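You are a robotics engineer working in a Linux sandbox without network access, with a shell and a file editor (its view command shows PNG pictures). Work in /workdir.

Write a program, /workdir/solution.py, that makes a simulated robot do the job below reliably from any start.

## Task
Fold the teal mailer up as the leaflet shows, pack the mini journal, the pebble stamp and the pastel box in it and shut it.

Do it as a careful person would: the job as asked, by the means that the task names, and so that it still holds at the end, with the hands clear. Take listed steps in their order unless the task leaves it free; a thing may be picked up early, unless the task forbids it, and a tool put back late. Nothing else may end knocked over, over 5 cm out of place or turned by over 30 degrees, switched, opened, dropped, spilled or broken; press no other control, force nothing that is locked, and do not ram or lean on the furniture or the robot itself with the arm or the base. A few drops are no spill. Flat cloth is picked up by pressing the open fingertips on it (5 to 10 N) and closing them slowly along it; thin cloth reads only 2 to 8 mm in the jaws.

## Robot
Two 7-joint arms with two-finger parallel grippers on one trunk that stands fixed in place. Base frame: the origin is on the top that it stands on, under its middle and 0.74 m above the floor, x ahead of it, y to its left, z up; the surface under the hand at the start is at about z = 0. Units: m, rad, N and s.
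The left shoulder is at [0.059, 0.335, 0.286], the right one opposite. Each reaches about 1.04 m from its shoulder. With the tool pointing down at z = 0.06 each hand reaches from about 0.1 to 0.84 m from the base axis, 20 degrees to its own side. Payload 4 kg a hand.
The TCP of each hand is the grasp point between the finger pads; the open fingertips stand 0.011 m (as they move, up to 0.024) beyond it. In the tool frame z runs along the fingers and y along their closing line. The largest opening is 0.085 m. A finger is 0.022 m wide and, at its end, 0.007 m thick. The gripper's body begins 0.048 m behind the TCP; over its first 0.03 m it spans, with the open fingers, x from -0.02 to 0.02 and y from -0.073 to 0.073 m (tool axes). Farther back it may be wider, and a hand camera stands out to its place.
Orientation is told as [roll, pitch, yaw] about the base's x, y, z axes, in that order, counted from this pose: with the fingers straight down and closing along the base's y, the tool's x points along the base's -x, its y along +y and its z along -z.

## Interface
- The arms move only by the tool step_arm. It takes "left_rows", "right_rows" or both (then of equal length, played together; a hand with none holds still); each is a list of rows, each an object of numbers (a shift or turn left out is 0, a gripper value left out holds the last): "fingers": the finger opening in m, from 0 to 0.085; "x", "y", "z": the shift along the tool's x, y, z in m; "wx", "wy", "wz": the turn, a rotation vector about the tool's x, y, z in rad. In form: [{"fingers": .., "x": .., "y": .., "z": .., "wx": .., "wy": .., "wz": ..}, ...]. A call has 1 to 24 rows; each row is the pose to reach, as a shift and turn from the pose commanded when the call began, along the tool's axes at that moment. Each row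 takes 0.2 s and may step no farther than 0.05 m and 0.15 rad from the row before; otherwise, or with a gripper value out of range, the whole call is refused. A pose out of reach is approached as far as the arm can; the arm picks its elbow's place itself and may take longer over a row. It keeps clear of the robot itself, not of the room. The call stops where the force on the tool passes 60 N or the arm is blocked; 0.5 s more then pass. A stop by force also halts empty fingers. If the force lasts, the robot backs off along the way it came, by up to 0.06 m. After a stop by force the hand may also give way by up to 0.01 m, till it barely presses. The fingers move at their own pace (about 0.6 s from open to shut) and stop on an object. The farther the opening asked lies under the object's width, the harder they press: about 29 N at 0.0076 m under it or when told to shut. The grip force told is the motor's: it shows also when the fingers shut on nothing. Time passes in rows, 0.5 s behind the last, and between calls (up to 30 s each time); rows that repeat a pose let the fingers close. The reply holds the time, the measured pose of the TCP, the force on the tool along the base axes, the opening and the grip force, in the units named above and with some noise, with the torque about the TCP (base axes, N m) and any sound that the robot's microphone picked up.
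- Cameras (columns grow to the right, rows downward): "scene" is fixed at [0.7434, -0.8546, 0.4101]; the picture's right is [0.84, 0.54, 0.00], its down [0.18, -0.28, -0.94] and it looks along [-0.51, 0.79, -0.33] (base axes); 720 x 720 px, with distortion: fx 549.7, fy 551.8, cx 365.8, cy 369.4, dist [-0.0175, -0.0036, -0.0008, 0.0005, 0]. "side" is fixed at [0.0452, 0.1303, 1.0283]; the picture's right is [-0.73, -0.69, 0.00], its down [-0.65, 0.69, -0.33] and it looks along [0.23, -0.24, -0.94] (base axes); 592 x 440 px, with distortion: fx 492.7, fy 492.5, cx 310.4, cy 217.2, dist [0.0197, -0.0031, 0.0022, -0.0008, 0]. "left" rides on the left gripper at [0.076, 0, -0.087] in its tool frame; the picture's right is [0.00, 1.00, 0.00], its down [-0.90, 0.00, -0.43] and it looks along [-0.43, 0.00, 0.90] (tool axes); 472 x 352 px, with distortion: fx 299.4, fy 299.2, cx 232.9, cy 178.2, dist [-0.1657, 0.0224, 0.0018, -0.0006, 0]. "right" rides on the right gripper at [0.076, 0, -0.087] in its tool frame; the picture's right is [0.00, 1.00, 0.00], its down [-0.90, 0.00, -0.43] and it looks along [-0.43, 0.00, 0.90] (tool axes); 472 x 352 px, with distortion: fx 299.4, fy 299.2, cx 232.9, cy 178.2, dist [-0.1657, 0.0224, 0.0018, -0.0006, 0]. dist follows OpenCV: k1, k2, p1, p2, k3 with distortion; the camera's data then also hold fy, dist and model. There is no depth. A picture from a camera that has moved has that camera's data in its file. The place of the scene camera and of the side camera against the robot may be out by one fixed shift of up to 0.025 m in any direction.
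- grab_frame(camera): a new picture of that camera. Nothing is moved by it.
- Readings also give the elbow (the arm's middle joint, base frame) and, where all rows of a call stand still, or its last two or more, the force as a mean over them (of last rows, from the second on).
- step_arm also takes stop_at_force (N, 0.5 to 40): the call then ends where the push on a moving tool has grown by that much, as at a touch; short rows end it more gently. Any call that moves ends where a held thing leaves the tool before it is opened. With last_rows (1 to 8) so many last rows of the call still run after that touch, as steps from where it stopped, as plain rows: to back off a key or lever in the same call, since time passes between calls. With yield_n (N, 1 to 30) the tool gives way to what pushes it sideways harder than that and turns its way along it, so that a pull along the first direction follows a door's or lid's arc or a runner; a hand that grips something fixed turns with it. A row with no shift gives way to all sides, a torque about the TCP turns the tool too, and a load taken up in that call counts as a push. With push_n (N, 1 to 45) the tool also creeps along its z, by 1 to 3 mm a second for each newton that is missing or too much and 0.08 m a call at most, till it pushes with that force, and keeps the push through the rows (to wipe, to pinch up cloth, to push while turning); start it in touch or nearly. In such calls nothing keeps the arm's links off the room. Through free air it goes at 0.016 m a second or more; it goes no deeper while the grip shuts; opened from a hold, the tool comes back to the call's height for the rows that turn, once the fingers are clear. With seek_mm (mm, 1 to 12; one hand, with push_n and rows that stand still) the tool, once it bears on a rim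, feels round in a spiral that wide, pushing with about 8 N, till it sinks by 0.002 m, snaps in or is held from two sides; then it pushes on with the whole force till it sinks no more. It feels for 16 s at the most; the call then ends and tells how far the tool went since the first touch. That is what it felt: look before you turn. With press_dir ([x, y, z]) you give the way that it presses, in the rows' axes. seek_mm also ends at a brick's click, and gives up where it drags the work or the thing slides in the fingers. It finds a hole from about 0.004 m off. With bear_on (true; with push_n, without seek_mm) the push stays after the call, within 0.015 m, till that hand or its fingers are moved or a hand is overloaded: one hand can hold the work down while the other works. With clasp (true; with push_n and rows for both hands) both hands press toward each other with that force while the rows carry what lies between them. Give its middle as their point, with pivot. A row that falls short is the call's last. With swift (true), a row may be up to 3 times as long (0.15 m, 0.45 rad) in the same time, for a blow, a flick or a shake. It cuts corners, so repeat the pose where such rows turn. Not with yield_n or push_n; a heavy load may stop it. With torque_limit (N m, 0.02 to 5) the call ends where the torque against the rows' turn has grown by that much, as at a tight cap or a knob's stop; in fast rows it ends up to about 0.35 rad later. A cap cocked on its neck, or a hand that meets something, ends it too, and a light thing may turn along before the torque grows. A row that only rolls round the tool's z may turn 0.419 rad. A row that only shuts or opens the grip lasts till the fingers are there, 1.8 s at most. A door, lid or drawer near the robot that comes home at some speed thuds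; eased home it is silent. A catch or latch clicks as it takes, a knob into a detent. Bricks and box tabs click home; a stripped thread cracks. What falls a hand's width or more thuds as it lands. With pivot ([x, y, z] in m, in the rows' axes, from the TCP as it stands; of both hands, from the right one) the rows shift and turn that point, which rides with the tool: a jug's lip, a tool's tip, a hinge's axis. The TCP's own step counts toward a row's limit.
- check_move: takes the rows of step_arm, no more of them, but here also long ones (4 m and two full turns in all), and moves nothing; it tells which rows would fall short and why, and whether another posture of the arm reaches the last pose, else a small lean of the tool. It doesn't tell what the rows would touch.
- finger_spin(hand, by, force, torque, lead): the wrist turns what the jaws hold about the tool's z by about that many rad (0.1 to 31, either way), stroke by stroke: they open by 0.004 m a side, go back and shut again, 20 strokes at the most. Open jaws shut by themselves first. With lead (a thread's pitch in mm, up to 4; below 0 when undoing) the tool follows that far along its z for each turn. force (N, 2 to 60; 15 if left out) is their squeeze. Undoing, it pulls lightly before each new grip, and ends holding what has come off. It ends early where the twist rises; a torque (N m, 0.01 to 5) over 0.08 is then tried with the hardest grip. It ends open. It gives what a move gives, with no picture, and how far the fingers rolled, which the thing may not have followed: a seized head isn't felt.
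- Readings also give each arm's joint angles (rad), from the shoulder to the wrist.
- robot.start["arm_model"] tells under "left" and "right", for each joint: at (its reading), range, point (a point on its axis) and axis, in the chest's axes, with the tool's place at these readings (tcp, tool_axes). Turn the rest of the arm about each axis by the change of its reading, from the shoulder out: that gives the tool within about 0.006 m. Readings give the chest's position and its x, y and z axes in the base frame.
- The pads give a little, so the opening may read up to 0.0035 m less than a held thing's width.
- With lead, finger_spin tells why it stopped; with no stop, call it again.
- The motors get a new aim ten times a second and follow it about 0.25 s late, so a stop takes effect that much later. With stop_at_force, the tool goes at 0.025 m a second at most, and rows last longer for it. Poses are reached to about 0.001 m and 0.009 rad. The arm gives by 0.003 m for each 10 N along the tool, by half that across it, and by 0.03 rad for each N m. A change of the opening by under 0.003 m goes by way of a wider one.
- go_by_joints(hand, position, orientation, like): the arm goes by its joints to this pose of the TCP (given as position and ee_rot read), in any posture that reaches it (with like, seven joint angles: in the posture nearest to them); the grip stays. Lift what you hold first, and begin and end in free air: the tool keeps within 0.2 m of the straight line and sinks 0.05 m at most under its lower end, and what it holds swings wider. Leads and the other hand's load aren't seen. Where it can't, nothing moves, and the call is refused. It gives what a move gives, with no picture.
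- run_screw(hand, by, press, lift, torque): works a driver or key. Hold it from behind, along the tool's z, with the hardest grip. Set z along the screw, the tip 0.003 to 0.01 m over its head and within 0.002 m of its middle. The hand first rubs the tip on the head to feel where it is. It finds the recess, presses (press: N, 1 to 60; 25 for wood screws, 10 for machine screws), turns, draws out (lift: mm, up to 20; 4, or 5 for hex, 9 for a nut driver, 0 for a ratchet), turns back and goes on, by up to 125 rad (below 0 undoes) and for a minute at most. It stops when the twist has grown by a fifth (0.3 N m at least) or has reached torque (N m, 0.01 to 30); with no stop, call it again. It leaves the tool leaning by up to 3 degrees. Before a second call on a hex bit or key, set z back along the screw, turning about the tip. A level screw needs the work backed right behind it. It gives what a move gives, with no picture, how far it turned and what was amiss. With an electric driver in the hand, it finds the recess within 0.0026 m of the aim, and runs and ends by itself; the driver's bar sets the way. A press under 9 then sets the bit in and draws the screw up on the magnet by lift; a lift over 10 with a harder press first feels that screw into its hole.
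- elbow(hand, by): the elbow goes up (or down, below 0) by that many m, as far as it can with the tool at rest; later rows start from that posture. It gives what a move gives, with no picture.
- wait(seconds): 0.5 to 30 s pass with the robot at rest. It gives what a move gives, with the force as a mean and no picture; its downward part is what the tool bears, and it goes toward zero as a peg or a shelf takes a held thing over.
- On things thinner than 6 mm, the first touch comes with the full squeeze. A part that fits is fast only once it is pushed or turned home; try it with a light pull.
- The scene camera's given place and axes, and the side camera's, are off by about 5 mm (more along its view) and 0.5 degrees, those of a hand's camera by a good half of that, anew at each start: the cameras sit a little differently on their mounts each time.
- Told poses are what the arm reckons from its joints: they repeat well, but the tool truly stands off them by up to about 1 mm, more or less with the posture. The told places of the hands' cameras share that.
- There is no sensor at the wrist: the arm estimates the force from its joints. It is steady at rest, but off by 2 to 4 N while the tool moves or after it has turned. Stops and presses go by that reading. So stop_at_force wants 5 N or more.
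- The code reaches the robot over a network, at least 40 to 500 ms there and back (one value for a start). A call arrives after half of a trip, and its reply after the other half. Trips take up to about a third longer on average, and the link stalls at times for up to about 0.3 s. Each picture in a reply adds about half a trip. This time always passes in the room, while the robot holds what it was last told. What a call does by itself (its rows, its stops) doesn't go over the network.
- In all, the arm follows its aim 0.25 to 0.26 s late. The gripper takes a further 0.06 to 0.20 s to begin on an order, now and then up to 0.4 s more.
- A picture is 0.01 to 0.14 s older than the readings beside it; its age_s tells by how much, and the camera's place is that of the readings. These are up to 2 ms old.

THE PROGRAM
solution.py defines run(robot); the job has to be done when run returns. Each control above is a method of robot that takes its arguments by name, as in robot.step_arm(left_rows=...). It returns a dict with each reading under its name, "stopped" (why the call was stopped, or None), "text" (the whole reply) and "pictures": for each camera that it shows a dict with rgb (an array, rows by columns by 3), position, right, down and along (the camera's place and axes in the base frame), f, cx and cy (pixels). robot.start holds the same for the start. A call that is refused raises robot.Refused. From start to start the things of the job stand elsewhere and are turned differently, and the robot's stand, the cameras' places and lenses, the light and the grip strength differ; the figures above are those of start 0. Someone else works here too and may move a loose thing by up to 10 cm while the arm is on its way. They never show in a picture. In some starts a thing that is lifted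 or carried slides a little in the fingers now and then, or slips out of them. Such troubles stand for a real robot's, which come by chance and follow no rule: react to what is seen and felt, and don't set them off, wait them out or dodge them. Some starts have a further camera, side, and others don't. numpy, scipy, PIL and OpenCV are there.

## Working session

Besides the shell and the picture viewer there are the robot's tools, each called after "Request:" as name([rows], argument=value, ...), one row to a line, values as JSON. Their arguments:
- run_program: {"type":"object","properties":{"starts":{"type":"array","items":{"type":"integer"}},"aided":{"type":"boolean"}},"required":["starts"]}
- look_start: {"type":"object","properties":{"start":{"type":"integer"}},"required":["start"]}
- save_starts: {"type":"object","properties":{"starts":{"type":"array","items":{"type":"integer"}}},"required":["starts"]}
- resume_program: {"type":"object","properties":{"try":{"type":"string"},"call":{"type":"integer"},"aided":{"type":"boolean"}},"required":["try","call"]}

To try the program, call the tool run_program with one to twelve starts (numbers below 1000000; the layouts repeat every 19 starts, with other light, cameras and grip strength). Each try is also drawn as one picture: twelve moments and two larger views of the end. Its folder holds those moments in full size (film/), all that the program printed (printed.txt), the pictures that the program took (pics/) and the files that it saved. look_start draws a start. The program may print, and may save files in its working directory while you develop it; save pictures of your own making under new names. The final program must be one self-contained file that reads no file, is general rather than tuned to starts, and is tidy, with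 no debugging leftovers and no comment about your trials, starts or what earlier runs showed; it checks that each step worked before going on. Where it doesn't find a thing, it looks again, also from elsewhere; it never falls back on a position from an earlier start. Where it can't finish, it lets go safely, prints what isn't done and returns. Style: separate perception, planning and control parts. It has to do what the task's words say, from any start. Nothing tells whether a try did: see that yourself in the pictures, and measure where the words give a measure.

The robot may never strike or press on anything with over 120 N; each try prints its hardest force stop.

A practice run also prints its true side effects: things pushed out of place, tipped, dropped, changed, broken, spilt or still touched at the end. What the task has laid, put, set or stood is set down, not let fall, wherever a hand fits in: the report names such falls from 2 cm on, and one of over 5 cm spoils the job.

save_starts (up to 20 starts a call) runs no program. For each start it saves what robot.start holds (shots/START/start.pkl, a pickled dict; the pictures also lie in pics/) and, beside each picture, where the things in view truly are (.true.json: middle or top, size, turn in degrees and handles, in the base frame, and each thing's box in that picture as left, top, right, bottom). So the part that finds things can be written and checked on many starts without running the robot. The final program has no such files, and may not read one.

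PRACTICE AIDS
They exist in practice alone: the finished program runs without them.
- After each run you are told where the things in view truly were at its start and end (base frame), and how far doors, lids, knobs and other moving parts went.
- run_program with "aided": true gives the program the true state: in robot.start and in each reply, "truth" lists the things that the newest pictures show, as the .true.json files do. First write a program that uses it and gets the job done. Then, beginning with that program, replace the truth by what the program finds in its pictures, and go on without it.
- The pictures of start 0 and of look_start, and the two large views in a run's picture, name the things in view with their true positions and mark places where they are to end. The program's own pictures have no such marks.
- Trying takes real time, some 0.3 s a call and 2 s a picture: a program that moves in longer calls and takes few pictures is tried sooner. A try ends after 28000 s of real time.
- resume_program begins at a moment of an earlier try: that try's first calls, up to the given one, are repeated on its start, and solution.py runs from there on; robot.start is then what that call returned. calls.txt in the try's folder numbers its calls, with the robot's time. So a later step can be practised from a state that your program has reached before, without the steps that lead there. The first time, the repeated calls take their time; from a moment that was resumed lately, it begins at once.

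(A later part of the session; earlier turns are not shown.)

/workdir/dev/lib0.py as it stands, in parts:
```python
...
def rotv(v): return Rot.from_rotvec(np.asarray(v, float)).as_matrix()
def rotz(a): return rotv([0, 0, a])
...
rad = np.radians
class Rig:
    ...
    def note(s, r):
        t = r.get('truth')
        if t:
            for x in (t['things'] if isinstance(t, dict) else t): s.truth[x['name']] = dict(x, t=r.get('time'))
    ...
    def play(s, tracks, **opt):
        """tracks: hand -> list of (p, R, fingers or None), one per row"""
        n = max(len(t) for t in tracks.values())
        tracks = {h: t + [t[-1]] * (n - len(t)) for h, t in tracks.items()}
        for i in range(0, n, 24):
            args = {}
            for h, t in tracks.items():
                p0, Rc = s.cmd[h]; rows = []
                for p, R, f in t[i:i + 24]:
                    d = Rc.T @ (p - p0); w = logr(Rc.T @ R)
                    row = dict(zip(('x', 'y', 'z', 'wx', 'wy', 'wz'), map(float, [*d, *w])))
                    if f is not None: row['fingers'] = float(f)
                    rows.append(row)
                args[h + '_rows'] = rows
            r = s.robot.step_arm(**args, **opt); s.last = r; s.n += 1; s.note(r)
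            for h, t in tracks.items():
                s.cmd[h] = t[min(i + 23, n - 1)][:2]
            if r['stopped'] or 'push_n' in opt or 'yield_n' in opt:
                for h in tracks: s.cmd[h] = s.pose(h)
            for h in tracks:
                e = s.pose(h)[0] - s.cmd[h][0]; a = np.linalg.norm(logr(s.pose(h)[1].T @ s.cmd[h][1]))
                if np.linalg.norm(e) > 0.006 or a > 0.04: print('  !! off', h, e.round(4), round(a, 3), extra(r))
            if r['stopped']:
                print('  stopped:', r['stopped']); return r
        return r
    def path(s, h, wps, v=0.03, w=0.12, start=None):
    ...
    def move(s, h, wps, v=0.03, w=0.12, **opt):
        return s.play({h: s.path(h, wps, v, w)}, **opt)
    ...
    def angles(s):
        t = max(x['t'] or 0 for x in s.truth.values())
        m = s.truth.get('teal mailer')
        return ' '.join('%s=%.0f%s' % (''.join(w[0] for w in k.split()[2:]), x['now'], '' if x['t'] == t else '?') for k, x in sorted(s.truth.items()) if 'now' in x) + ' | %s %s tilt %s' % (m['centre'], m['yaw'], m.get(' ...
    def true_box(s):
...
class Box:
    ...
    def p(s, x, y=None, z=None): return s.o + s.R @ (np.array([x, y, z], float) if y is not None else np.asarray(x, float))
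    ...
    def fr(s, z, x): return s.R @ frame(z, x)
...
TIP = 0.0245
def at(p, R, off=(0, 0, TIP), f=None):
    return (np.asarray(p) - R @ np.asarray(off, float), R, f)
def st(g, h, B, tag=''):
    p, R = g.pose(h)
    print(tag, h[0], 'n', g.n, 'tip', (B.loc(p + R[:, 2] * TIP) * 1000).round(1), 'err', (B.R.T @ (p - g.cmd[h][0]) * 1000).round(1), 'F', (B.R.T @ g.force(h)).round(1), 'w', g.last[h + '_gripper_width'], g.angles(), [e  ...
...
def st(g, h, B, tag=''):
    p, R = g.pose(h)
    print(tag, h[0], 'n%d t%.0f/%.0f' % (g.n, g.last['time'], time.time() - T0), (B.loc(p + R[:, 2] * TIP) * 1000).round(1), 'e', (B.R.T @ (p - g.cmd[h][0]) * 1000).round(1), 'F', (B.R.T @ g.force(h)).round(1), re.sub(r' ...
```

Request:
run_program(starts=[0,19,38], aided=true)

```text
start 0: the program ran to its end; ended at 24 s after 15 calls; force stops 0; side effects: swap box is still touched; picture: runs/004_start0/film.png
truly, at the start (base frame, m): teal mailer middle [0.308, -0.208, 0.002], turned 67.0 degrees; mini journal middle [0.22, 0.233, 0.015], turned 69.0 degrees; teal mailer inside top [0.304, -0.207, 0.003], turned 67.0 degrees; pebble stamp middle [0.317, 0.19, 0.016], turned 60.0 degrees; pastel box middle [0.404, 0.144, 0.015], turned 68.0 degrees; teal mailer right front ear middle [0.434, -0.131, 0.002], turned to -0.0 degrees (shut 90.0, open 0.0); narrow walnut board middle [0.307, 0.192, 0.003], turned 65.0 degrees; teal mailer front wall middle [0.389, -0.242, 0.002], turned to 0.0 degrees (shut 90.0, open 0.0); teal mailer right inner wall middle [0.385, -0.025, 0.002], turned to 0.0 degrees (shut 90.0, open 0.0); teal mailer right outer wall middle [0.358, -0.088, 0.002], turned to -0.0 degrees (shut 90.0, open 0.0); teal mailer right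 wall top middle [0.372, -0.056, 0.002], turned to 0.0 degrees (shut 90.0, open 0.0); teal mailer right back ear middle [0.274, -0.064, 0.002], turned to 0.0 degrees (shut 90.0, open 0.0); teal mailer left front ear middle [0.342, -0.353, 0.002], turned to -0.0 degrees (shut 90.0, open 0.0); teal mailer back wall middle [0.227, -0.174, 0.002], turned to -0.0 degrees (shut 90.0, open 0.0); teal mailer left outer wall middle [0.258, -0.328, 0.002], turned to -0.0 degrees (shut 90.0, open 0.0); teal mailer left wall top middle [0.244, -0.361, 0.002], turned to 0.0 degrees (shut 90.0, open 0.0)
truly, at the end (base frame, m): teal mailer middle [0.308, -0.209, 0.002], turned 67.0 degrees; mini journal middle [0.22, 0.233, 0.015], turned 69.0 degrees; teal mailer inside top [0.304, -0.207, 0.003], turned 67.0 degrees; pebble stamp middle [0.317, 0.19, 0.016], turned 60.0 degrees; pastel box middle [0.404, 0.144, 0.015], turned 68.0 degrees; teal mailer back wall middle [0.226, -0.174, 0.002], turned to 0.0 degrees (shut 90.0, open 0.0); teal mailer front wall middle [0.389, -0.243, 0.002], turned to 0.1 degrees (shut 90.0, open 0.0); teal mailer left front ear middle [0.341, -0.353, 0.002], turned to 0.0 degrees (shut 90.0, open 0.0); teal mailer right outer wall middle [0.358, -0.089, 0.002], turned to 0.0 degrees (shut 90.0, open 0.0); teal mailer right back ear middle [0.274, -0.064, 0.002], turned to 0.0 degrees (shut 90.0, open 0.0); teal mailer right wall top middle [0.372, -0.057, 0.002], turned to -0.0 degrees (shut 90.0, open 0.0); teal mailer right front ear middle [0.434, -0.132, 0.002], turned to 0.0 degrees (shut 90.0, open 0.0); teal mailer left outer wall middle [0.257, -0.328, 0.002], turned to 0.0 degrees (shut 90.0, open 0.0); teal mailer lid middle [0.147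, -0.141, 0.002], turned to -0.0 degrees (shut 90.0, open 0.0); teal mailer left back ear middle [0.181, -0.285, 0.002], turned to 0.0 degrees (shut 90.0, open 0.0); teal mailer right lid wing middle [0.189, -0.039, 0.002], turned to 0.0 degrees (shut 90.0, open 0.0)
truly, parts that move: teal mailer right front ear turns from 90 (shut) to 0 (open) degrees: -0 at the start, -0 to -0 on the way, 0 at the end; teal mailer front wall turns from 90 (shut) to 0 (open) degrees: 0 at the start, 0 to 10.6 on the way, 0.1 at the end; teal mailer right inner wall turns from 90 (shut) to 0 (open) degrees: 0 at the start, 0 to 0 on the way, 0 at the end; teal mailer right outer wall turns from 90 (shut) to 0 (open) degrees: -0 at the start, -0 to -0 on the way, 0 at the end; teal mailer right wall top turns from 90 (shut) to 0 (open) degrees: 0 at the start, 0 to 0 on the way, -0 at the end; teal mailer right back ear turns from 90 (shut) to 0 (open) degrees: 0 at the start, 0 to 0 on the way, 0 at the end; teal mailer left front ear turns from 90 (shut) to 0 (open) degrees: -0 at the start, -0 to -0 on the way, 0 at the end; teal mailer back wall turns from 90 (shut) to 0 (open) degrees: -0 at the start, -0 to -0 on the way, 0 at the end

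start 19: the program ran to its end; ended at 21 s after 14 calls; force stops 0; side effects: swap box is still touched; picture: runs/004_start19/film.png
truly, at the start (base frame, m): teal mailer middle [0.308, -0.208, 0.002], turned 67.0 degrees; mini journal middle [0.22, 0.233, 0.015], turned 69.0 degrees; teal mailer inside top [0.304, -0.207, 0.003], turned 67.0 degrees; pebble stamp middle [0.317, 0.19, 0.016], turned 60.0 degrees; pastel box middle [0.404, 0.144, 0.015], turned 68.0 degrees; teal mailer right front ear middle [0.434, -0.131, 0.002], turned to -0.0 degrees (shut 90.0, open 0.0); teal mailer front wall middle [0.389, -0.242, 0.002], turned to 0.0 degrees (shut 90.0, open 0.0); narrow walnut board middle [0.307, 0.192, 0.003], turned 65.0 degrees; teal mailer right outer wall middle [0.358, -0.088, 0.002], turned to -0.0 degrees (shut 90.0, open 0.0); teal mailer right wall top middle [0.372, -0.056, 0.002], turned to 0.0 degrees (shut 90.0, open 0.0); teal mailer right inner wall middle [0.385, -0.025, 0.002], turned to 0.0 degrees (shut 90.0, open 0.0); teal mailer left front ear middle [0.342, -0.352, 0.002], turned to -0.0 degrees (shut 90.0, open 0.0); teal mailer right back ear middle [0.274, -0.064, 0.002], turned to 0.0 degrees (shut 90.0, open 0.0); teal mailer back wall middle [0.227, -0.174, 0.002], turned to -0.0 degrees (shut 90.0, open 0.0); teal mailer left outer wall middle [0.258, -0.328, 0.002], turned to -0.0 degrees (shut 90.0, open 0.0); teal mailer left wall top middle [0.245, -0.361, 0.002], turned to 0.0 degrees (shut 90.0, open 0.0)
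truly, at the end (base frame, m): teal mailer middle [0.308, -0.209, 0.002], turned 67.0 degrees; mini journal middle [0.22, 0.233, 0.015], turned 69.0 degrees; teal mailer inside top [0.304, -0.207, 0.003], turned 67.0 degrees; pebble stamp middle [0.317, 0.19, 0.016], turned 60.0 degrees; pastel box middle [0.404, 0.144, 0.015], turned 68.0 degrees; teal mailer back wall middle [0.227, -0.175, 0.002], turned to 0.0 degrees (shut 90.0, open 0.0); teal mailer front wall middle [0.389, -0.242, 0.002], turned to -0.0 degrees (shut 90.0, open 0.0); teal mailer left front ear middle [0.342, -0.353, 0.002], turned to -0.0 degrees (shut 90.0, open 0.0); teal mailer right outer wall middle [0.358, -0.089, 0.002], turned to 0.0 degrees (shut 90.0, open 0.0); teal mailer right back ear middle [0.274, -0.064, 0.002], turned to 0.0 degrees (shut 90.0, open 0.0); teal mailer right wall top middle [0.372, -0.056, 0.002], turned to -0.0 degrees (shut 90.0, open 0.0); teal mailer right front ear middle [0.434, -0.131, 0.002], turned to 0.0 degrees (shut 90.0, open 0.0); teal mailer left outer wall middle [0.258, -0.329, 0.002], turned to 0.0 degrees (shut 90.0, open 0.0); teal mailer lid middle [0.147, -0.141, 0.002], turned to -0.0 degrees (shut 90.0, open 0.0); teal mailer left back ear middle [0.182, -0.286, 0.002], turned to 0.0 degrees (shut 90.0, open 0.0); teal mailer left wall top middle [0.245, -0.361, 0.002], turned to -0.0 degrees (shut 90.0, open 0.0)
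truly, parts that move: teal mailer right front ear turns from 90 (shut) to 0 (open) degrees: -0 at the start, -0 to -0 on the way, 0 at the end; teal mailer front wall turns from 90 (shut) to 0 (open) degrees: 0 at the start, 0 to 0 on the way, -0 at the end; teal mailer right outer wall turns from 90 (shut) to 0 (open) degrees: -0 at the start, -0 to -0 on the way, 0 at the end; teal mailer right wall top turns from 90 (shut) to 0 (open) degrees: 0 at the start, 0 to 0 on the way, -0 at the end; teal mailer right inner wall turns from 90 (shut) to 0 (open) degrees: 0 at the start, 0 to 0 on the way, 0 at the end; teal mailer left front ear turns from 90 (shut) to 0 (open) degrees: -0 at the start, -0 to -0 on the way, -0 at the end; teal mailer right back ear turns from 90 (shut) to 0 (open) degrees: 0 at the start, 0 to 0 on the way, 0 at the end; teal mailer back wall turns from 90 (shut) to 0 (open) degrees: -0 at the start, -0 to -0 on the way, 0 at the end

start 38: the program ran to its end; ended at 20 s after 14 calls; force stops 0; side effects: swap box is still touched; picture: runs/004_start38/film.png
truly, at the start (base frame, m): teal mailer middle [0.308, -0.208, 0.002], turned 67.0 degrees; mini journal middle [0.22, 0.233, 0.015], turned 69.0 degrees; teal mailer inside top [0.304, -0.207, 0.003], turned 67.0 degrees; pebble stamp middle [0.317, 0.19, 0.016], turned 60.0 degrees; pastel box middle [0.404, 0.144, 0.015], turned 68.0 degrees; teal mailer right front ear middle [0.434, -0.131, 0.002], turned to -0.0 degrees (shut 90.0, open 0.0); teal mailer front wall middle [0.389, -0.242, 0.002], turned to 0.0 degrees (shut 90.0, open 0.0); teal mailer right outer wall middle [0.358, -0.088, 0.002], turned to -0.0 degrees (shut 90.0, open 0.0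); teal mailer right wall top middle [0.372, -0.056, 0.002], turned to 0.0 degrees (shut 90.0, open 0.0); teal mailer right inner wall middle [0.385, -0.025, 0.002], turned to 0.0 degrees (shut 90.0, open 0.0); teal mailer right back ear middle [0.274, -0.064, 0.002], turned to 0.0 degrees (shut 90.0, open 0.0); teal mailer back wall middle [0.227, -0.174, 0.002], turned to -0.0 degrees (shut 90.0, open 0.0); teal mailer left front ear middle [0.342, -0.352, 0.002], turned to -0.0 degrees (shut 90.0, open 0.0); narrow walnut board middle [0.307, 0.192, 0.003], turned 65.0 degrees; teal mailer left outer wall middle [0.258, -0.328, 0.002], turned to -0.0 degrees (shut 90.0, open 0.0); teal mailer left wall top middle [0.245, -0.361, 0.002], turned to 0.0 degrees (shut 90.0, open 0.0)
truly, at the end (base frame, m): teal mailer middle [0.308, -0.209, 0.002], turned 67.0 degrees; mini journal middle [0.22, 0.233, 0.015], turned 69.0 degrees; teal mailer inside top [0.305, -0.207, 0.003], turned 67.0 degrees; pebble stamp middle [0.317, 0.19, 0.016], turned 60.0 degrees; pastel box middle [0.404, 0.144, 0.015], turned 68.0 degrees; teal mailer back wall middle [0.227, -0.175, 0.002], turned to 0.0 degrees (shut 90.0, open 0.0); teal mailer front wall middle [0.389, -0.242, 0.002], turned to -0.0 degrees (shut 90.0, open 0.0); teal mailer left front ear middle [0.342, -0.353, 0.002], turned to 0.0 degrees (shut 90.0, open 0.0); teal mailer right outer wall middle [0.358, -0.089, 0.002], turned to 0.0 degrees (shut 90.0, open 0.0); teal mailer right back ear middle [0.275, -0.065, 0.002], turned to 0.0 degrees (shut 90.0, open 0.0); teal mailer left outer wall middle [0.258, -0.329, 0.002], turned to 0.0 degrees (shut 90.0, open 0.0); teal mailer right wall top middle [0.372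, -0.057, 0.002], turned to -0.0 degrees (shut 90.0, open 0.0); teal mailer right front ear middle [0.434, -0.131, 0.002], turned to 0.0 degrees (shut 90.0, open 0.0); teal mailer lid middle [0.147, -0.141, 0.002], turned to 0.0 degrees (shut 90.0, open 0.0); teal mailer left back ear middle [0.182, -0.286, 0.002], turned to 0.0 degrees (shut 90.0, open 0.0); teal mailer left wall top middle [0.245, -0.361, 0.002], turned to -0.0 degrees (shut 90.0, open 0.0)
truly, parts that move: teal mailer right front ear turns from 90 (shut) to 0 (open) degrees: -0 at the start, -0 to -0 on the way, 0 at the end; teal mailer front wall turns from 90 (shut) to 0 (open) degrees: 0 at the start, 0 to 0 on the way, -0 at the end; teal mailer right outer wall turns from 90 (shut) to 0 (open) degrees: -0 at the start, -0 to -0 on the way, 0 at the end; teal mailer right wall top turns from 90 (shut) to 0 (open) degrees: 0 at the start, 0 to 0 on the way, -0 at the end; teal mailer right inner wall turns from 90 (shut) to 0 (open) degrees: 0 at the start, 0 to 0 on the way, 0 at the end; teal mailer right back ear turns from 90 (shut) to 0 (open) degrees: 0 at the start, 0 to 0 on the way, 0 at the end; teal mailer back wall turns from 90 (shut) to 0 (open) degrees: -0 at the start, -0 to -0 on the way, 0 at the end; teal mailer left front ear turns from 90 (shut) to 0 (open) degrees: -0 at the start, -0 to -0 on the way, 0 at the end
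```

```bash
cd /workdir; for d in $(ls -d runs/* | tail -3); do cat $d/log.txt | tr -s ' '; done
```

```text
/workdir/runs/004_start0 0 22:26:46
 !! off left [-0.0002 -0.0006 0.0111] 0.006 ["left joints allow a turn about the tool's z of: [1.92, -5.934]"]
 l n4 t12/20 [-14.6 19.5 -6.3] e [ 0. -0.6 11.1] F [-3.2 3.7 18. ] | [0.308, -0.208, 0.002] 67.0 tilt 0
 r n5 t12/24 [133.5 -39.6 0. ] e [-0.6 0.4 0. ] F [ 1.5 1.7 -4.2] | [0.308, -0.208, 0.002] 67.0 tilt 0
 r n6 t13/26 [130.6 -39.7 0.6] e [1.4 0.3 0.6] F [ 4.3 1.2 -3.6] | [0.308, -0.208, 0.002] 67.0 tilt 0
 r n7 t14/29 [130.3 -39.7 1.1] e [3.1 0.2 1.1] F [ 6.2 2. -4.5] fw=1 | [0.308, -0.208, 0.002] 67.0 tilt 0
 r n8 t15/32 [130.3 -39.8 1.1] e [5. 0.2 1.1] F [ 8.2 1.4 -4.9] fw=1 | [0.308, -0.208, 0.002] 67.0 tilt 0
2 r n9 t16/36 [130.3 -39.9 3.1] e [5. 0.1 1.1] F [ 8.1 2.2 -5.9] fw=2 | [0.308, -0.209, 0.002] 67.0 tilt 0
4 r n10 t18/40 [130.2 -39.8 4.6] e [5. 0.2 0.6] F [ 8.6 1.7 -6.9] fw=4 | [0.308, -0.209, 0.002] 67.0 tilt 0
7 r n11 t19/45 [129.8 -39.8 7.7] e [4.7 0.2 0.7] F [ 8.8 0.2 -7.7] fw=6 | [0.308, -0.209, 0.002] 67.0 tilt 0
12 r n12 t20/49 [129.2 -40.1 12. ] e [ 4.8 -0.2 0. ] F [ 9.2 0.2 -9.1] fw=11 | [0.308, -0.209, 0.002] 67.0 tilt 0
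20 r n13 t21/52 [121.5 -39.6 20.6] e [-0.6 0.4 0.9] F [ 0.7 1.8 -4. ] | [0.308, -0.209, 0.002] 67.0 tilt 0
35 r n14 t22/56 [115.2 -39.8 33. ] e [-0.3 0.2 0. ] F [-0.3 2.3 -3.9] | [0.308, -0.209, 0.002] 67.0 tilt 0
50 r n15 t24/60 [105.8 -40. 44.5] e [0.2 0. 0.5] F [-0.5 2.2 -5.3] | [0.308, -0.209, 0.002] 67.0 tilt 0
/workdir/runs/004_start19 1 22:26:49
 !! off left [ 0.0009 -0.0006 0.011 ] 0.007 ["left joints allow a turn about the tool's z of: [1.92, -5.934]"]
 l n3 t9/18 [-13.6 19.9 -6.4] e [ 1.1 -0.2 11. ] F [-3.5 2.9 19.3] | [0.308, -0.208, 0.002] 67.0 tilt 0
 r n4 t10/20 [129.6 -40. 0.3] e [-0.8 -0.1 0.3] F [ 0. 2.3 -0.9] | [0.308, -0.208, 0.002] 67.0 tilt 0
 r n5 t11/22 [125.8 -39.3 0.5] e [0.3 0.6 0.5] F [ 0.7 2.4 -2.4] | [0.308, -0.208, 0.002] 67.0 tilt 0
 r n6 t12/25 [124.5 -39.2 1.3] e [1. 0.7 1.3] F [2.1 2.7 0. ] | [0.308, -0.208, 0.002] 67.0 tilt 0
 r n7 t13/27 [122.8 -39.8 2.1] e [1.3 0.2 2.1] F [2.3 2.9 0.2] | [0.308, -0.208, 0.002] 67.0 tilt 0
2 r n8 t14/30 [121. -39.4 2.4] e [-0.4 0.6 0.4] F [ 0.3 2.5 -2.2] | [0.308, -0.208, 0.002] 67.0 tilt 0
4 r n9 t15/35 [121.4 -39.2 3.5] e [-0. 0.7 -0.5] F [-0.1 1.8 -3.7] | [0.308, -0.208, 0.002] 67.0 tilt 0
7 r n10 t16/39 [120.8 -40.2 7.2] e [-0.4 -0.3 0.2] F [-0.3 2.6 -4.4] | [0.308, -0.208, 0.002] 67.0 tilt 0
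12 r n11 t18/42 [120.8 -40. 12.2] e [ 0.3 -0.1 0.2] F [-0.9 2.2 -4.7] | [0.308, -0.208, 0.002] 67.0 tilt 0
20 r n12 t19/45 [118.4 -39.5 20. ] e [-0.1 0.4 0.3] F [-0.8 1.4 -4.3] | [0.308, -0.209, 0.002] 67.0 tilt 0
35 r n13 t20/48 [111.8 -40.5 33. ] e [-0.1 -0.6 0. ] F [-0.2 2.5 -4.8] | [0.308, -0.209, 0.002] 67.0 tilt 0
50 r n14 t21/54 [101.8 -39.5 43.9] e [-0.3 0.4 -0.1] F [-0.1 2.1 -3.2] | [0.308, -0.209, 0.002] 67.0 tilt 0
/workdir/runs/004_start38 2 22:26:49
 !! off left [-0.0005 -0.0007 0.0108] 0.007 ["left joints allow a turn about the tool's z of: [1.92, -5.934]"]
 l n3 t8/15 [-14.8 19.2 -6.6] e [-0.2 -0.8 10.8] F [-5.7 6.9 19.9] | [0.308, -0.208, 0.002] 67.0 tilt 0
 r n4 t9/17 [103.4 -39.7 2.1] e [ 0.4 0.3 -0.4] F [-0.4 -2.9 -4.3] | [0.308, -0.208, 0.002] 67.0 tilt 0
 r n5 t10/19 [ 98.4 -39.9 2.2] e [ 0.4 0. -0.3] F [ 0.6 -3.3 -4. ] | [0.308, -0.209, 0.002] 67.0 tilt 0
 r n6 t11/21 [ 96.7 -39.7 4. ] e [0.7 0.3 1.5] F [ 1.1 -4.1 -2.3] | [0.308, -0.209, 0.002] 67.0 tilt 0
 r n7 t12/23 [ 95.3 -39.5 4.3] e [1.2 0.4 1.8] F [ 1.7 -4.1 -2.7] | [0.308, -0.209, 0.002] 67.0 tilt 0
2 r n8 t13/27 [ 93.7 -39.6 4.4] e [-0.3 0.4 -0.1] F [ 0.7 -2.9 -3.7] | [0.308, -0.209, 0.002] 67.0 tilt 0
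4 r n9 t14/32 [ 93.9 -39.7 7. ] e [0. 0.3 0.5] F [-0.3 -2.5 -5.6] | [0.308, -0.209, 0.002] 67.0 tilt 0
7 r n10 t15/35 [ 93.7 -39.5 9.6] e [0. 0.5 0.1] F [-0.9 -1.8 -4.4] | [0.308, -0.209, 0.002] 67.0 tilt 0
12 r n11 t16/38 [ 93.1 -40. 15.2] e [ 0.1 -0. 0.7] F [-0.8 -1.9 -4.7] | [0.308, -0.209, 0.002] 67.0 tilt 0
20 r n12 t18/41 [ 91.3 -40.4 22.3] e [ 0.3 -0.4 0.1] F [-1. -1.4 -4.9] | [0.308, -0.209, 0.002] 67.0 tilt 0
35 r n13 t19/44 [ 84.8 -39.9 35.6] e [0.4 0. 0.1] F [-1.1 -1.2 -4.7] | [0.308, -0.209, 0.002] 67.0 tilt 0
50 r n14 t20/50 [ 74.5 -39.7 46.8] e [-0. 0.3 0.2] F [-0.4 -2.1 -5.8] | [0.308, -0.209, 0.002] 67.0 tilt 0
```

```bash
cd /workdir/dev && sed -i 's/> 0.006 or a > 0.04/> 0.025 or a > 0.1/' lib0.py && cat > e4.py <<'E'
def run(robot):
    g = Rig(robot); B = g.true_box()
    ang = lambda k: g.truth['teal mailer ' + k]['now']
    RL = B.fr([0.4, 0, -1], [-1, 0, 0])
    RR = B.fr([0, 0, -1], [-1, 0, 0]); turn = np.pi; off = (-0.011, 0, TIP); f = 0
    g.move('right', [at(B.p(0.2, -0.04, 0.15), RR @ rotz(a), f=f) for a in (turn / 2, turn)], v=0.045, w=0.14)
    RR = RR @ rotz(turn); Y = -0.04
    g.play({'right': g.path('right', [at(B.p(0.126, Y, 0.005), RR, off)]), 'left': g.path('left', [at(B.p(-0.03, 0.02, 0.15), RL), at(B.p(-0.03, 0.02, 0.01), RL, (0.011, 0, 0.011))], 0.045)})
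    g.move('left', [at(B.p(-0.03, 0.02, -0.017), RL, (0.011, 0, 0.011))], v=0.006); st(g, 'left', B)
    def pol(a, r, n=0.0015, tilt=0): return at(B.p(0.0565 + r * np.cos(rad(a)) + n * np.sin(rad(a)), Y, 0.0015 + r * np.sin(rad(a)) - n * np.cos(rad(a))), rotv(B.d([0, rad(tilt), 0])) @ RR, off)
    for d in (0.005, 0.009, 0.013):
        g.move('right', [pol(0, 0.069, 0.003), pol(0, 0.063 - d, 0.0025 + d / 4)], v=0.008); st(g, 'right', B, 'push')
        for a0, a1 in ((0, 12), (12, 24), (24, 45)):
            g.move('right', [pol(a, 0.063 - d, 0.003) for a in np.linspace(a0, a1, 4)[1:]]); st(g, 'right', B, a1)
        if ang('front wall') > 15: break
        g.move('right', [pol(20, 0.08)])
    else: return
    g.move('right', [pol(40, 0.08), pol(20, 0.08)], v=0.01); st(g, 'right', B, 'rel')
    for top in (70, 90, 110, 125):
        a0 = ang('front wall')
        g.move('right', [pol(max(a0 - 12, 7), 0.075, tilt=20), pol(max(a0 - 12, 7), 0.06, tilt=20), pol(max(a0, 20), 0.05, tilt=30)], v=0.01); st(g, 'right', B, 'under')
        for a in (top - 20, top):
            g.move('right', [pol(b, 0.05, tilt=40) for b in np.linspace(a0, a, 5)[1:]]); a0 = a; st(g, 'right', B, a)
        g.move('right', [pol(b, 0.05, tilt=40) for b in np.linspace(top, 25, 6)[1:]] + [pol(20, 0.08, tilt=30)]); st(g, 'right', B, 'rel')
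    for k in range(2):
        g.last = robot.wait(seconds=8); g.note(g.last); st(g, 'right', B, 'wait')
E
cat lib0.py e4.py > ../solution.py; cat > /workdir/dev/lg <<'E'
#!/bin/bash
cd /workdir; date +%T; for d in $(ls -d runs/* | tail -${1:-1}); do echo "== $d"; cat $d/log.txt | tr -s ' '; done
E
chmod +x /workdir/dev/lg
```

```text
(no output)
```

Request:
run_program(starts=[0], aided=true)

```text
start 0: the program ran to its end; ended at 71 s after 32 calls; force stops 0; side effects: swap box is still touched; picture: runs/005_start0/film.png
truly, at the start (base frame, m): teal mailer middle [0.308, -0.208, 0.002], turned 67.0 degrees; mini journal middle [0.22, 0.233, 0.015], turned 69.0 degrees; teal mailer inside top [0.304, -0.207, 0.003], turned 67.0 degrees; pebble stamp middle [0.317, 0.19, 0.016], turned 60.0 degrees; pastel box middle [0.404, 0.144, 0.015], turned 68.0 degrees; teal mailer right front ear middle [0.434, -0.131, 0.002], turned to -0.0 degrees (shut 90.0, open 0.0); narrow walnut board middle [0.307, 0.192, 0.003], turned 65.0 degrees; teal mailer front wall middle [0.389, -0.242, 0.002], turned to 0.0 degrees (shut 90.0, open 0.0); teal mailer right inner wall middle [0.385, -0.025, 0.002], turned to 0.0 degrees (shut 90.0, open 0.0); teal mailer right outer wall middle [0.358, -0.088, 0.002], turned to -0.0 degrees (shut 90.0, open 0.0); teal mailer right wall top middle [0.372, -0.056, 0.002], turned to 0.0 degrees (shut 90.0, open 0.0); teal mailer right back ear middle [0.274, -0.064, 0.002], turned to 0.0 degrees (shut 90.0, open 0.0); teal mailer left front ear middle [0.342, -0.353, 0.002], turned to -0.0 degrees (shut 90.0, open 0.0); teal mailer back wall middle [0.227, -0.174, 0.002], turned to -0.0 degrees (shut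 90.0, open 0.0); teal mailer left outer wall middle [0.258, -0.328, 0.002], turned to -0.0 degrees (shut 90.0, open 0.0); teal mailer left wall top middle [0.244, -0.361, 0.002], turned to 0.0 degrees (shut 90.0, open 0.0)
truly, at the end (base frame, m): teal mailer middle [0.308, -0.21, 0.002], turned 67.0 degrees; mini journal middle [0.22, 0.233, 0.015], turned 69.0 degrees; teal mailer inside top [0.305, -0.208, 0.003], turned 67.0 degrees; pebble stamp middle [0.317, 0.19, 0.016], turned 60.0 degrees; pastel box middle [0.404, 0.144, 0.015], turned 68.0 degrees; teal mailer back wall middle [0.227, -0.176, 0.002], turned to 0.0 degrees (shut 90.0, open 0.0); teal mailer front wall middle [0.374, -0.238, 0.029], turned to 60.7 degrees (shut 90.0, open 0.0); teal mailer right outer wall middle [0.359, -0.09, 0.002], turned to 0.0 degrees (shut 90.0, open 0.0); teal mailer left front ear middle [0.327, -0.348, 0.028], turned to 0.0 degrees (shut 90.0, open 0.0); teal mailer right back ear middle [0.275, -0.066, 0.002], turned to 0.0 degrees (shut 90.0, open 0.0); teal mailer right front ear middle [0.42, -0.127, 0.028], turned to 0.0 degrees (shut 90.0, open 0.0); teal mailer right wall top middle [0.372, -0.058, 0.002], turned to -0.0 degrees (shut 90.0, open 0.0); teal mailer left outer wall middle [0.258, -0.33, 0.002], turned to 0.0 degrees (shut 90.0, open 0.0); teal mailer lid middle [0.147, -0.142, 0.002], turned to -0.0 degrees (shut 90.0, open 0.0); teal mailer left back ear middle [0.182, -0.287, 0.002], turned to 0.0 degrees (shut 90.0, open 0.0); teal mailer right lid wing middle [0.19, -0.04, 0.002], turned to 0.0 degrees (shut 90.0, open 0.0)
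truly, parts that move: teal mailer right front ear turns from 90 (shut) to 0 (open) degrees: -0 at the start, -0 to -0 on the way, 0 at the end; teal mailer front wall turns from 90 (shut) to 0 (open) degrees: 0 at the start, 0 to 122.8 on the way, 60.7 at the end; teal mailer right inner wall turns from 90 (shut) to 0 (open) degrees: 0 at the start, 0 to 0 on the way, 0 at the end; teal mailer right outer wall turns from 90 (shut) to 0 (open) degrees: -0 at the start, -0 to -0 on the way, 0 at the end; teal mailer right wall top turns from 90 (shut) to 0 (open) degrees: 0 at the start, 0 to 0 on the way, -0 at the end; teal mailer right back ear turns from 90 (shut) to 0 (open) degrees: 0 at the start, 0 to 0 on the way, 0 at the end; teal mailer left front ear turns from 90 (shut) to 0 (open) degrees: -0 at the start, -0 to -0 on the way, 0 at the end; teal mailer back wall turns from 90 (shut) to 0 (open) degrees: -0 at the start, -0 to 0.1 on the way, 0 at the end
```

```bash
/workdir/dev/lg
```

```text
22:33:39
== runs/005_start0
 l n4 t12/21 [-14.3 19.1 -6.6] e [ 0.3 -1. 18.8] F [-6.1 6.5 30.3] | [0.308, -0.209, 0.002] 67.0 tilt 0
push r n5 t13/26 [130.6 -40.6 -0.5] e [ 4.9 -0.6 1.8] F [ 8.8 -1.8 -1.4] | [0.308, -0.209, 0.002] 67.0 tilt 0
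12 r n6 t14/29 [129.4 -40.2 11.1] e [ 4.3 -0.2 0.5] F [ 6.9 -0.2 -7. ] fw=10 | [0.308, -0.209, 0.002] 67.0 tilt 0
24 r n7 t16/33 [121.1 -40.1 22.5] e [-0.5 -0.1 0.1] F [-1. 0.4 -5.6] | [0.308, -0.209, 0.002] 67.0 tilt 0
45 r n8 t17/35 [110.5 -39.8 40.4] e [-0.1 0.2 0. ] F [-1. 2.3 -6.5] | [0.308, -0.209, 0.002] 67.0 tilt 0
push r n10 t20/44 [130.6 -39.9 -0.5] e [8.6 0. 2.8] F [13.5 -2.7 -3.7] | [0.308, -0.209, 0.002] 67.0 tilt 0
12 r n11 t21/48 [129.3 -39.9 11.4] e [7.9 0. 1.6] F [13.4 -0.8 -7.4] fw=11 | [0.308, -0.209, 0.002] 67.0 tilt 0
24 r n12 t22/52 [126.3 -40.4 22.1] e [ 7.8 -0.5 1.4] F [12.5 -0.8 -5.7] fw=21 | [0.308, -0.209, 0.002] 67.0 tilt 0
45 r n13 t23/55 [115.7 -40.6 40.6] e [ 7.5 -0.6 3. ] F [10.8 -1.4 -1.6] fw=41 | [0.308, -0.209, 0.002] 67.0 tilt 0
rel r n14 t25/61 [143.1 -40.3 27. ] e [-0.1 -0.3 -0.5] F [-0.7 0.4 -3.2] fw=15 | [0.308, -0.209, 0.002] 67.0 tilt 0
under r n15 t27/67 [115.8 -40.3 12.9] e [ 2.2 -0.3 1.2] F [ 5.9 0.3 -4.3] fw=28 | [0.308, -0.209, 0.002] 67.0 tilt 0
50 r n16 t29/72 [ 98.2 -40.1 31.4] e [-0.1 -0.1 -0.3] F [ 3.2 4.7 -7.6] fw=50 | [0.308, -0.209, 0.002] 67.0 tilt 0
70 r n17 t30/78 [ 84.3 -40.3 41.4] e [ 0.7 -0.3 0.6] F [ 3.9 3.3 -8.2] fw=69 | [0.308, -0.209, 0.002] 67.0 tilt 0
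rel r n18 t32/84 [142. -40. 22.3] e [ 0.3 -0.1 0.3] F [-0.5 2.4 -3. ] fw=32 | [0.308, -0.209, 0.002] 67.0 tilt 0
under r n19 t34/88 [109.1 -39.7 22.2] e [-0.3 0.2 1.1] F [ 2.5 1.1 -4.7] fw=39 | [0.308, -0.209, 0.002] 67.0 tilt 0
70 r n20 t36/94 [ 84.8 -40.1 40.5] e [ 1.2 -0.3 -0.3] F [ 4.8 1.6 -7.2] fw=68 | [0.308, -0.209, 0.002] 67.0 tilt 0
90 r n21 t37/98 [ 67.7 -40.3 44.6] e [ 1.2 -0.4 0.2] F [ 6. 1.9 -4.5] fw=88 | [0.308, -0.209, 0.002] 67.0 tilt 0
rel r n22 t39/104 [141.1 -39.8 22. ] e [-0.5 0.1 0. ] F [-0.1 3.3 -4.9] fw=42 | [0.308, -0.209, 0.002] 67.0 tilt 0
under r n23 t41/110 [104.1 -39.6 29.3] e [0.1 0.4 0.7] F [ 2.1 4. -4.5] fw=46 | [0.308, -0.209, 0.002] 67.0 tilt 0
90 r n24 t43/115 [ 67.9 -40.1 44.6] e [ 1.4 -0.2 0.2] F [ 4.6 5. -4.4] fw=88 | [0.308, -0.209, 0.002] 67.0 tilt 0
110 r n25 t44/119 [ 50.4 -40.4 42.6] e [ 1.1 -0.3 0.7] F [ 4.9 1.3 -0.6] fw=108 | [0.308, -0.209, 0.002] 67.0 tilt 0
rel r n26 t46/125 [141.3 -39.6 22.4] e [-0.4 0.4 0.4] F [ 1. 2.8 -2.5] fw=53 | [0.308, -0.209, 0.002] 67.0 tilt 0
under r n27 t48/132 [ 97.4 -39.4 35.9] e [0. 0.6 1. ] F [ 1.3 1.9 -3.3] fw=55 | [0.308, -0.209, 0.002] 67.0 tilt 0
105 r n28 t50/138 [ 54.6 -40.1 43.8] e [ 1.1 -0.2 0.7] F [ 6.1 2.5 -2. ] fw=103 | [0.308, -0.209, 0.002] 67.0 tilt 0
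125 r n29 t52/142 [ 38.4 -40. 37.7] e [ 0.8 -0. 1.5] F [ 6. 2. -1.7] fw=123 | [0.308, -0.209, 0.002] 67.0 tilt 0
rel r n30 t54/149 [141.2 -40.4 22.6] e [-0.4 -0.5 0.5] F [-0.5 1.6 -5. ] fw=61 | [0.308, -0.21, 0.002] 67.0 tilt 0
wait r n30 t62/168 [142.2 -39.7 22.8] e [0.5 0.3 0.8] F [ 0.3 0.6 -5.1] fw=61 | [0.308, -0.21, 0.002] 67.0 tilt 0
wait r n30 t71/187 [142.2 -39.7 22.8] e [0.5 0.3 0.8] F [-0.1 0.3 -4.6] fw=61 | [0.308, -0.21, 0.002] 67.0 tilt 0
```

```bash
cd /workdir/dev && sed -i "s/'%s=%.0f%s'/'%s=%.1f%s'/; s/r' ?\[a-z\]+=-?0\\\\b\\\\??'/r' ?[a-z]+=-?0\\\\.[0-4]\\\\??'/" lib0.py && grep -n "re.sub" lib0.py | cut -c 200-330 && cat > e5.py <<'E'
def run(robot):
    g = Rig(robot); B = Box(0.308, -0.210, -0.398)
    ang = lambda k: g.truth['teal mailer ' + k]['now']
    RR = B.fr([0, 0, -1], [1, 0, 0]); off = (-0.011, 0, TIP); Y = -0.04
    p, R = g.cmd['left']
    RL = B.fr([0, -0.1, -1], [0, -1, 0])
    g.move('left', [(p + [0, 0, 0.12], R), at(B.p(0, 0.19, 0.12), RL), at(B.p(0, 0.19, 0.01), RL, (0, 0, 0.011))], v=0.045, w=0.14)
    g.move('left', [at(B.p(0, 0.19, -0.007), RL, (0, 0, 0.011))], v=0.006); st(g, 'left', B)
    def pol(a, r, n=0.0015, tilt=0, off=off): return at(B.p(0.0565 + r * np.cos(rad(a)) + n * np.sin(rad(a)), Y, 0.0015 + r * np.sin(rad(a)) - n * np.cos(rad(a))), rotv(B.d([0, rad(tilt), 0])) @ RR, off)
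    def push(a, r=0.05):
        t = np.interp(a, [60, 150], [40, 0]); return pol(a, r, tilt=t)
    for top, hold in ((145, 0), (160, 0), (170, 0), (170, 5), (178, 0), (186, 0)):
        g.move('right', [push(b) for b in np.linspace(55, top, 9)], v=0.02)
        if hold: g.last = robot.wait(seconds=hold); g.note(g.last)
        st(g, 'right', B, top)
        g.move('right', [push(b) for b in np.linspace(top, 55, 7)], v=0.02); st(g, 'right', B, 'rel')
    # bend it back from the inside
    g.move('right', [pol(55, 0.1), pol(110, 0.08), pol(135, 0.06)])
    o2 = (0.011, 0, TIP)
    for low in (60, 40):
        g.move('right', [pol(b, 0.05, -0.0015, -12, o2) for b in np.linspace(110, low, 7)], v=0.02); st(g, 'right', B, low)
        g.move('right', [pol(b, 0.05, -0.0015, -12, o2) for b in np.linspace(low, 110, 7)], v=0.02); st(g, 'right', B, 'rel')
    g.move('right', [at(B.p(0.0, -0.04, 0.15), RR)])
E
cat lib0.py e5.py > ../solution.py
```

```text
e(h)).round(1), re.sub(r' ?[a-z]+=-?0\.[0-4]\??', '', g.angles()), *[e for e in extra(g.last) if 'allow' not in e])
```

Request:
resume_program(try="005_start0", call=30, aided=true)

```text
start 0: the program ran to its end; ended at 113 s after 21 calls; force stops 1, the hardest at 61 N; side effects: swap box right inner is still touched; picture: runs/006_start0/film.png
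truly, at the start (base frame, m): teal mailer middle [0.308, -0.208, 0.002], turned 67.0 degrees; mini journal middle [0.22, 0.233, 0.015], turned 69.0 degrees; teal mailer inside top [0.304, -0.207, 0.003], turned 67.0 degrees; pebble stamp middle [0.317, 0.19, 0.016], turned 60.0 degrees; pastel box middle [0.404, 0.144, 0.015], turned 68.0 degrees; teal mailer right front ear middle [0.434, -0.131, 0.002], turned to -0.0 degrees (shut 90.0, open 0.0); narrow walnut board middle [0.307, 0.192, 0.003], turned 65.0 degrees; teal mailer front wall middle [0.389, -0.242, 0.002], turned to 0.0 degrees (shut 90.0, open 0.0); teal mailer right inner wall middle [0.385, -0.025, 0.002], turned to 0.0 degrees (shut 90.0, open 0.0); teal mailer right outer wall middle [0.358, -0.088, 0.002], turned to -0.0 degrees (shut 90.0, open 0.0); teal mailer right wall top middle [0.372, -0.056, 0.002], turned to 0.0 degrees (shut 90.0, open 0.0); teal mailer right back ear middle [0.274, -0.064, 0.002], turned to 0.0 degrees (shut 90.0, open 0.0); teal mailer left front ear middle [0.342, -0.353, 0.002], turned to -0.0 degrees (shut 90.0, open 0.0); teal mailer back wall middle [0.227, -0.174, 0.002], turned to -0.0 degrees (shut 90.0, open 0.0); teal mailer left outer wall middle [0.258, -0.328, 0.002], turned to -0.0 degrees (shut 90.0, open 0.0); teal mailer left wall top middle [0.244, -0.361, 0.002], turned to 0.0 degrees (shut 90.0, open 0.0)
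truly, at the end (base frame, m): teal mailer middle [0.239, -0.154, 0.002], turned 46.0 degrees; mini journal middle [0.22, 0.233, 0.015], turned 69.0 degrees; teal mailer inside top [0.236, -0.151, 0.003], turned 46.0 degrees; pebble stamp middle [0.317, 0.19, 0.016], turned 60.0 degrees; pastel box middle [0.404, 0.144, 0.015], turned 68.0 degrees; teal mailer right inner wall middle [0.378, -0.011, 0.002], turned to 0.2 degrees (shut 90.0, open 0.0); teal mailer right wall top middle [0.354, -0.035, 0.002], turned to -0.1 degrees (shut 90.0, open 0.0); teal mailer right outer wall middle [0.33, -0.06, 0.002], turned to -0.0 degrees (shut 90.0, open 0.0); teal mailer right front ear middle [0.378, -0.121, 0.023], turned to 0.0 degrees (shut 90.0, open 0.0); teal mailer right back ear middle [0.26, -0.007, 0.002], turned to 0.3 degrees (shut 90.0, open 0.0); teal mailer front wall middle [0.295, -0.208, 0.024], turned to 46.2 degrees (shut 90.0, open 0.0); teal mailer left front ear middle [0.211, -0.293, 0.023], turned to 0.0 degrees (shut 90.0, open 0.0); teal mailer right lid wing middle [0.191, 0.047, 0.002], turned to 0.3 degrees (shut 90.0, open 0.0); teal mailer back wall middle [0.176, -0.092, 0.002], turned to 0.0 degrees (shut 90.0, open 0.0); teal mailer left outer wall middle [0.148, -0.247, 0.002], turned to 0.2 degrees (shut 90.0, open 0.0); narrow walnut board middle [0.307, 0.192, 0.003], turned 65.0 degrees
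truly, parts that move: teal mailer right front ear turns from 90 (shut) to 0 (open) degrees: -0 at the start, -0 to -0 on the way, 0 at the end; teal mailer front wall turns from 90 (shut) to 0 (open) degrees: 0 at the start, 0 to 122.8 on the way, 46.2 at the end; teal mailer right inner wall turns from 90 (shut) to 0 (open) degrees: 0 at the start, 0 to 0.7 on the way, 0.2 at the end; teal mailer right outer wall turns from 90 (shut) to 0 (open) degrees: -0 at the start, -0 to -0 on the way, -0 at the end; teal mailer right wall top turns from 90 (shut) to 0 (open) degrees: 0 at the start, -0.7 to 0 on the way, -0.1 at the end; teal mailer right back ear turns from 90 (shut) to 0 (open) degrees: 0 at the start, 0 to 0.3 on the way, 0.3 at the end; teal mailer left front ear turns from 90 (shut) to 0 (open) degrees: -0 at the start, -0 to -0 on the way, 0 at the end; teal mailer back wall turns from 90 (shut) to 0 (open) degrees: -0 at the start, -0.1 to 0.1 on the way, 0 at the end
```

```bash
/workdir/dev/lg
```

```text
22:41:15
== runs/006_start0
 stopped: stopped in row 3 (left hand): the force on the tool passed its limit at 61 N (the readings are from after the stop); the commanded pose is now the measured one
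 l n2 t59/186 [ 1.4 191.8 -10.1] e [0. 0. 0.] F [-0. -1. 5.9] fw=60.6 riw=0.7 rwt=-0.7 | [0.308, -0.209, 0.002] 67.0 tilt 0 stops so far: 1, the hardest at 61 N stopped in row 3 (left hand): the force on the tool passed its limit at 61 N (the readings are from after the stop); the commanded pose is now the measured one
145 r n3 t62/190 [ 28.2 -39.4 30.2] e [ 0.7 0.7 -0.8] F [ 1.1 1.9 -4.4] fw=83.7 | [0.274, -0.189, 0.002] 57.0 tilt 0 stops so far: 1, the hardest at 61 N
rel r n4 t64/193 [ 94.8 -39.3 34.7] e [-0.2 0.8 0.3] F [-1.2 2.2 -1.4] fw=60.7 | [0.273, -0.188, 0.002] 57.0 tilt 0 stops so far: 1, the hardest at 61 N
160 r n5 t66/198 [ 24.1 -38.4 24.7] e [2.8 1.5 4.7] F [ 2.9 0.3 10. ] fw=82.6 | [0.269, -0.185, 0.002] 55.0 tilt 0 stops so far: 1, the hardest at 61 N
rel r n6 t69/202 [ 95.7 -39.5 33.9] e [ 0.8 0.5 -0.6] F [ 0.3 1.5 -1.1] fw=60.7 | [0.269, -0.185, 0.002] 55.0 tilt 0 stops so far: 1, the hardest at 61 N
170 r n7 t72/207 [ 23.4 -37.9 24.2] e [ 4.6 1.7 12.5] F [ 4.8 -3.3 30.3] fw=80.6 | [0.267, -0.183, 0.002] 55.0 tilt 0 stops so far: 1, the hardest at 61 N
rel r n8 t74/211 [ 95.3 -39.2 34.2] e [ 0.3 0.9 -0.3] F [ 0.3 1.9 -1.7] fw=60.7 | [0.267, -0.183, 0.002] 55.0 tilt 0 stops so far: 1, the hardest at 61 N
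170 r n9 t83/221 [ 24. -38.5 23.2] e [ 5.3 1.2 11.5] F [ 6.4 -5. 30. ] fw=77.5 | [0.265, -0.182, 0.002] 54.0 tilt 0 stops so far: 1, the hardest at 61 N
rel r n10 t85/226 [ 95.3 -39.8 34.3] e [ 0.4 0.2 -0.2] F [ 2.8 2.8 -2.9] fw=60.7 | [0.265, -0.181, 0.002] 54.0 tilt 0 stops so far: 1, the hardest at 61 N
178 r n11 t88/230 [ 28.2 -39. 21.3] e [10.4 0.5 16.6] F [14.1 -9.7 43. ] fw=70.4 | [0.263, -0.18, 0.002] 53.0 tilt 0 stops so far: 1, the hardest at 61 N
rel r n12 t91/234 [ 94.8 -39.8 33.8] e [-0.1 0.4 -0.6] F [ 0.3 2.9 -0.7] fw=60.7 | [0.263, -0.18, 0.002] 53.0 tilt 0 stops so far: 1, the hardest at 61 N
186 r n13 t94/239 [ 18.7 -38.9 -0.4] e [0.9 1. 1.8] F [ 0.8 -2.4 4.4] fw=45.9 | [0.239, -0.153, 0.002] 46.0 tilt 0 stops so far: 1, the hardest at 61 N
rel r n14 t97/244 [ 95. -39.1 34.9] e [0.1 0.9 0.4] F [-0.6 4.1 -2.6] fw=46.2 | [0.239, -0.153, 0.002] 46.0 tilt 0 stops so far: 1, the hardest at 61 N
60 r n16 t105/256 [ 70.1 -39.9 42. ] e [ 0.6 0.3 -1.2] F [-1.3 0.5 -3.5] fw=46.2 | [0.239, -0.153, 0.002] 46.0 tilt 0 stops so far: 1, the hardest at 61 N
rel r n17 t107/260 [ 28.2 -38.6 44.8] e [ 0.9 1.5 -0.9] F [ 0.5 1.1 -3.4] fw=46.2 | [0.239, -0.154, 0.002] 46.0 tilt 0 stops so far: 1, the hardest at 61 N
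40 r n18 t109/262 [ 83.7 -39.6 31.9] e [ 0.6 0.6 -0.6] F [-0.5 -0.4 -2.9] fw=46.2 | [0.239, -0.154, 0.002] 46.0 tilt 0 stops so far: 1, the hardest at 61 N
rel r n19 t111/265 [ 27.5 -38.9 45.4] e [ 0.2 1.2 -0.3] F [-0.4 2.5 -5.1] fw=46.2 | [0.239, -0.154, 0.002] 46.0 tilt 0 stops so far: 1, the hardest at 61 N
```

```bash
cd /workdir/dev && sed -i "s/if 'allow' not in e/if 'allow' not in e and 'stops so far' not in e/" lib0.py && cat > e6.py <<'E'
def run(robot):
    g = Rig(robot); B = g.true_box()
    ang = lambda k: g.truth['teal mailer ' + k]['now']
    RL = B.fr([0.45, 0, -1], [-1, 0, 0])
    RR = B.fr([0, 0, -1], [-1, 0, 0]); turn = np.pi; off = (-0.011, 0, TIP); f = 0
    Y = -0.04
    g.play({'right': g.path('right', [at(B.p(0.2, Y, 0.15), RR @ rotz(turn / 2), f=0), at(B.p(0.126, Y, 0.005), RR @ rotz(turn), off)], 0.045, 0.14), 'left': g.path('left', [at(B.p(-0.05, 0.02, 0.15), RL), at(B.p(-0.05, 0.02, 0.01), RL, (0.011, 0, 0.011))], 0.025)})
    RR = RR @ rotz(turn)
    g.move('left', [at(B.p(-0.05, 0.02, -0.017), RL, (0.011, 0, 0.011))], v=0.008); st(g, 'left', B)
    def pol(a, r, n=0.0015, tilt=0, off=off): return at(B.p(0.0565 + r * np.cos(rad(a)) + n * np.sin(rad(a)), Y, 0.0015 + r * np.sin(rad(a)) - n * np.cos(rad(a))), rotv(B.d([0, rad(tilt), 0])) @ RR, off)
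    d = 0.009
    g.move('right', [pol(0, 0.069, 0.003), pol(0, 0.063 - d, 0.0025 + d / 4)], v=0.008)
    g.move('right', [pol(a, 0.063 - d, 0.003) for a in np.linspace(0, 55, 9)[1:]]); st(g, 'right', B, 55)
    g.move('right', [pol(45, 0.078, tilt=10), pol(15, 0.078, tilt=20)], v=0.015); st(g, 'right', B, 'rel')
    if ang('front wall') < 15: return
    g.move('right', [pol(10, 0.065, tilt=25), pol(25, 0.05, tilt=35)], v=0.015)
    def push(a, r=0.05):
        t = np.interp(a, [60, 150], [40, 5]); return pol(a, r, tilt=t)
    for top, hold in ((145, 0), (160, 0), (170, 0), (170, 4), (178, 0), (186, 0)):
        g.move('right', [push(b) for b in np.linspace(60, top, 8)], v=0.02)
        if hold: g.last = robot.wait(seconds=hold); g.note(g.last)
        st(g, 'right', B, top)
        g.move('right', [push(b) for b in np.linspace(top, 60, 6)], v=0.03, w=0.14); st(g, 'right', B, 'rel')
    g.move('right', [pol(55, 0.1, tilt=20), pol(110, 0.08), pol(140, 0.06)])
    o2 = (0.011, 0, TIP)
    for low in (60, 40, 20):
        g.move('right', [pol(b, 0.05, -0.0015, 0, o2) for b in np.linspace(100, low, 6)], v=0.02); st(g, 'right', B, low)
        g.move('right', [pol(b, 0.05, -0.0015, 0, o2) for b in np.linspace(low, 100, 5)], v=0.02); st(g, 'right', B, 'rel')
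E
cat lib0.py e6.py > ../solution.py
```

```text
(no output)
```

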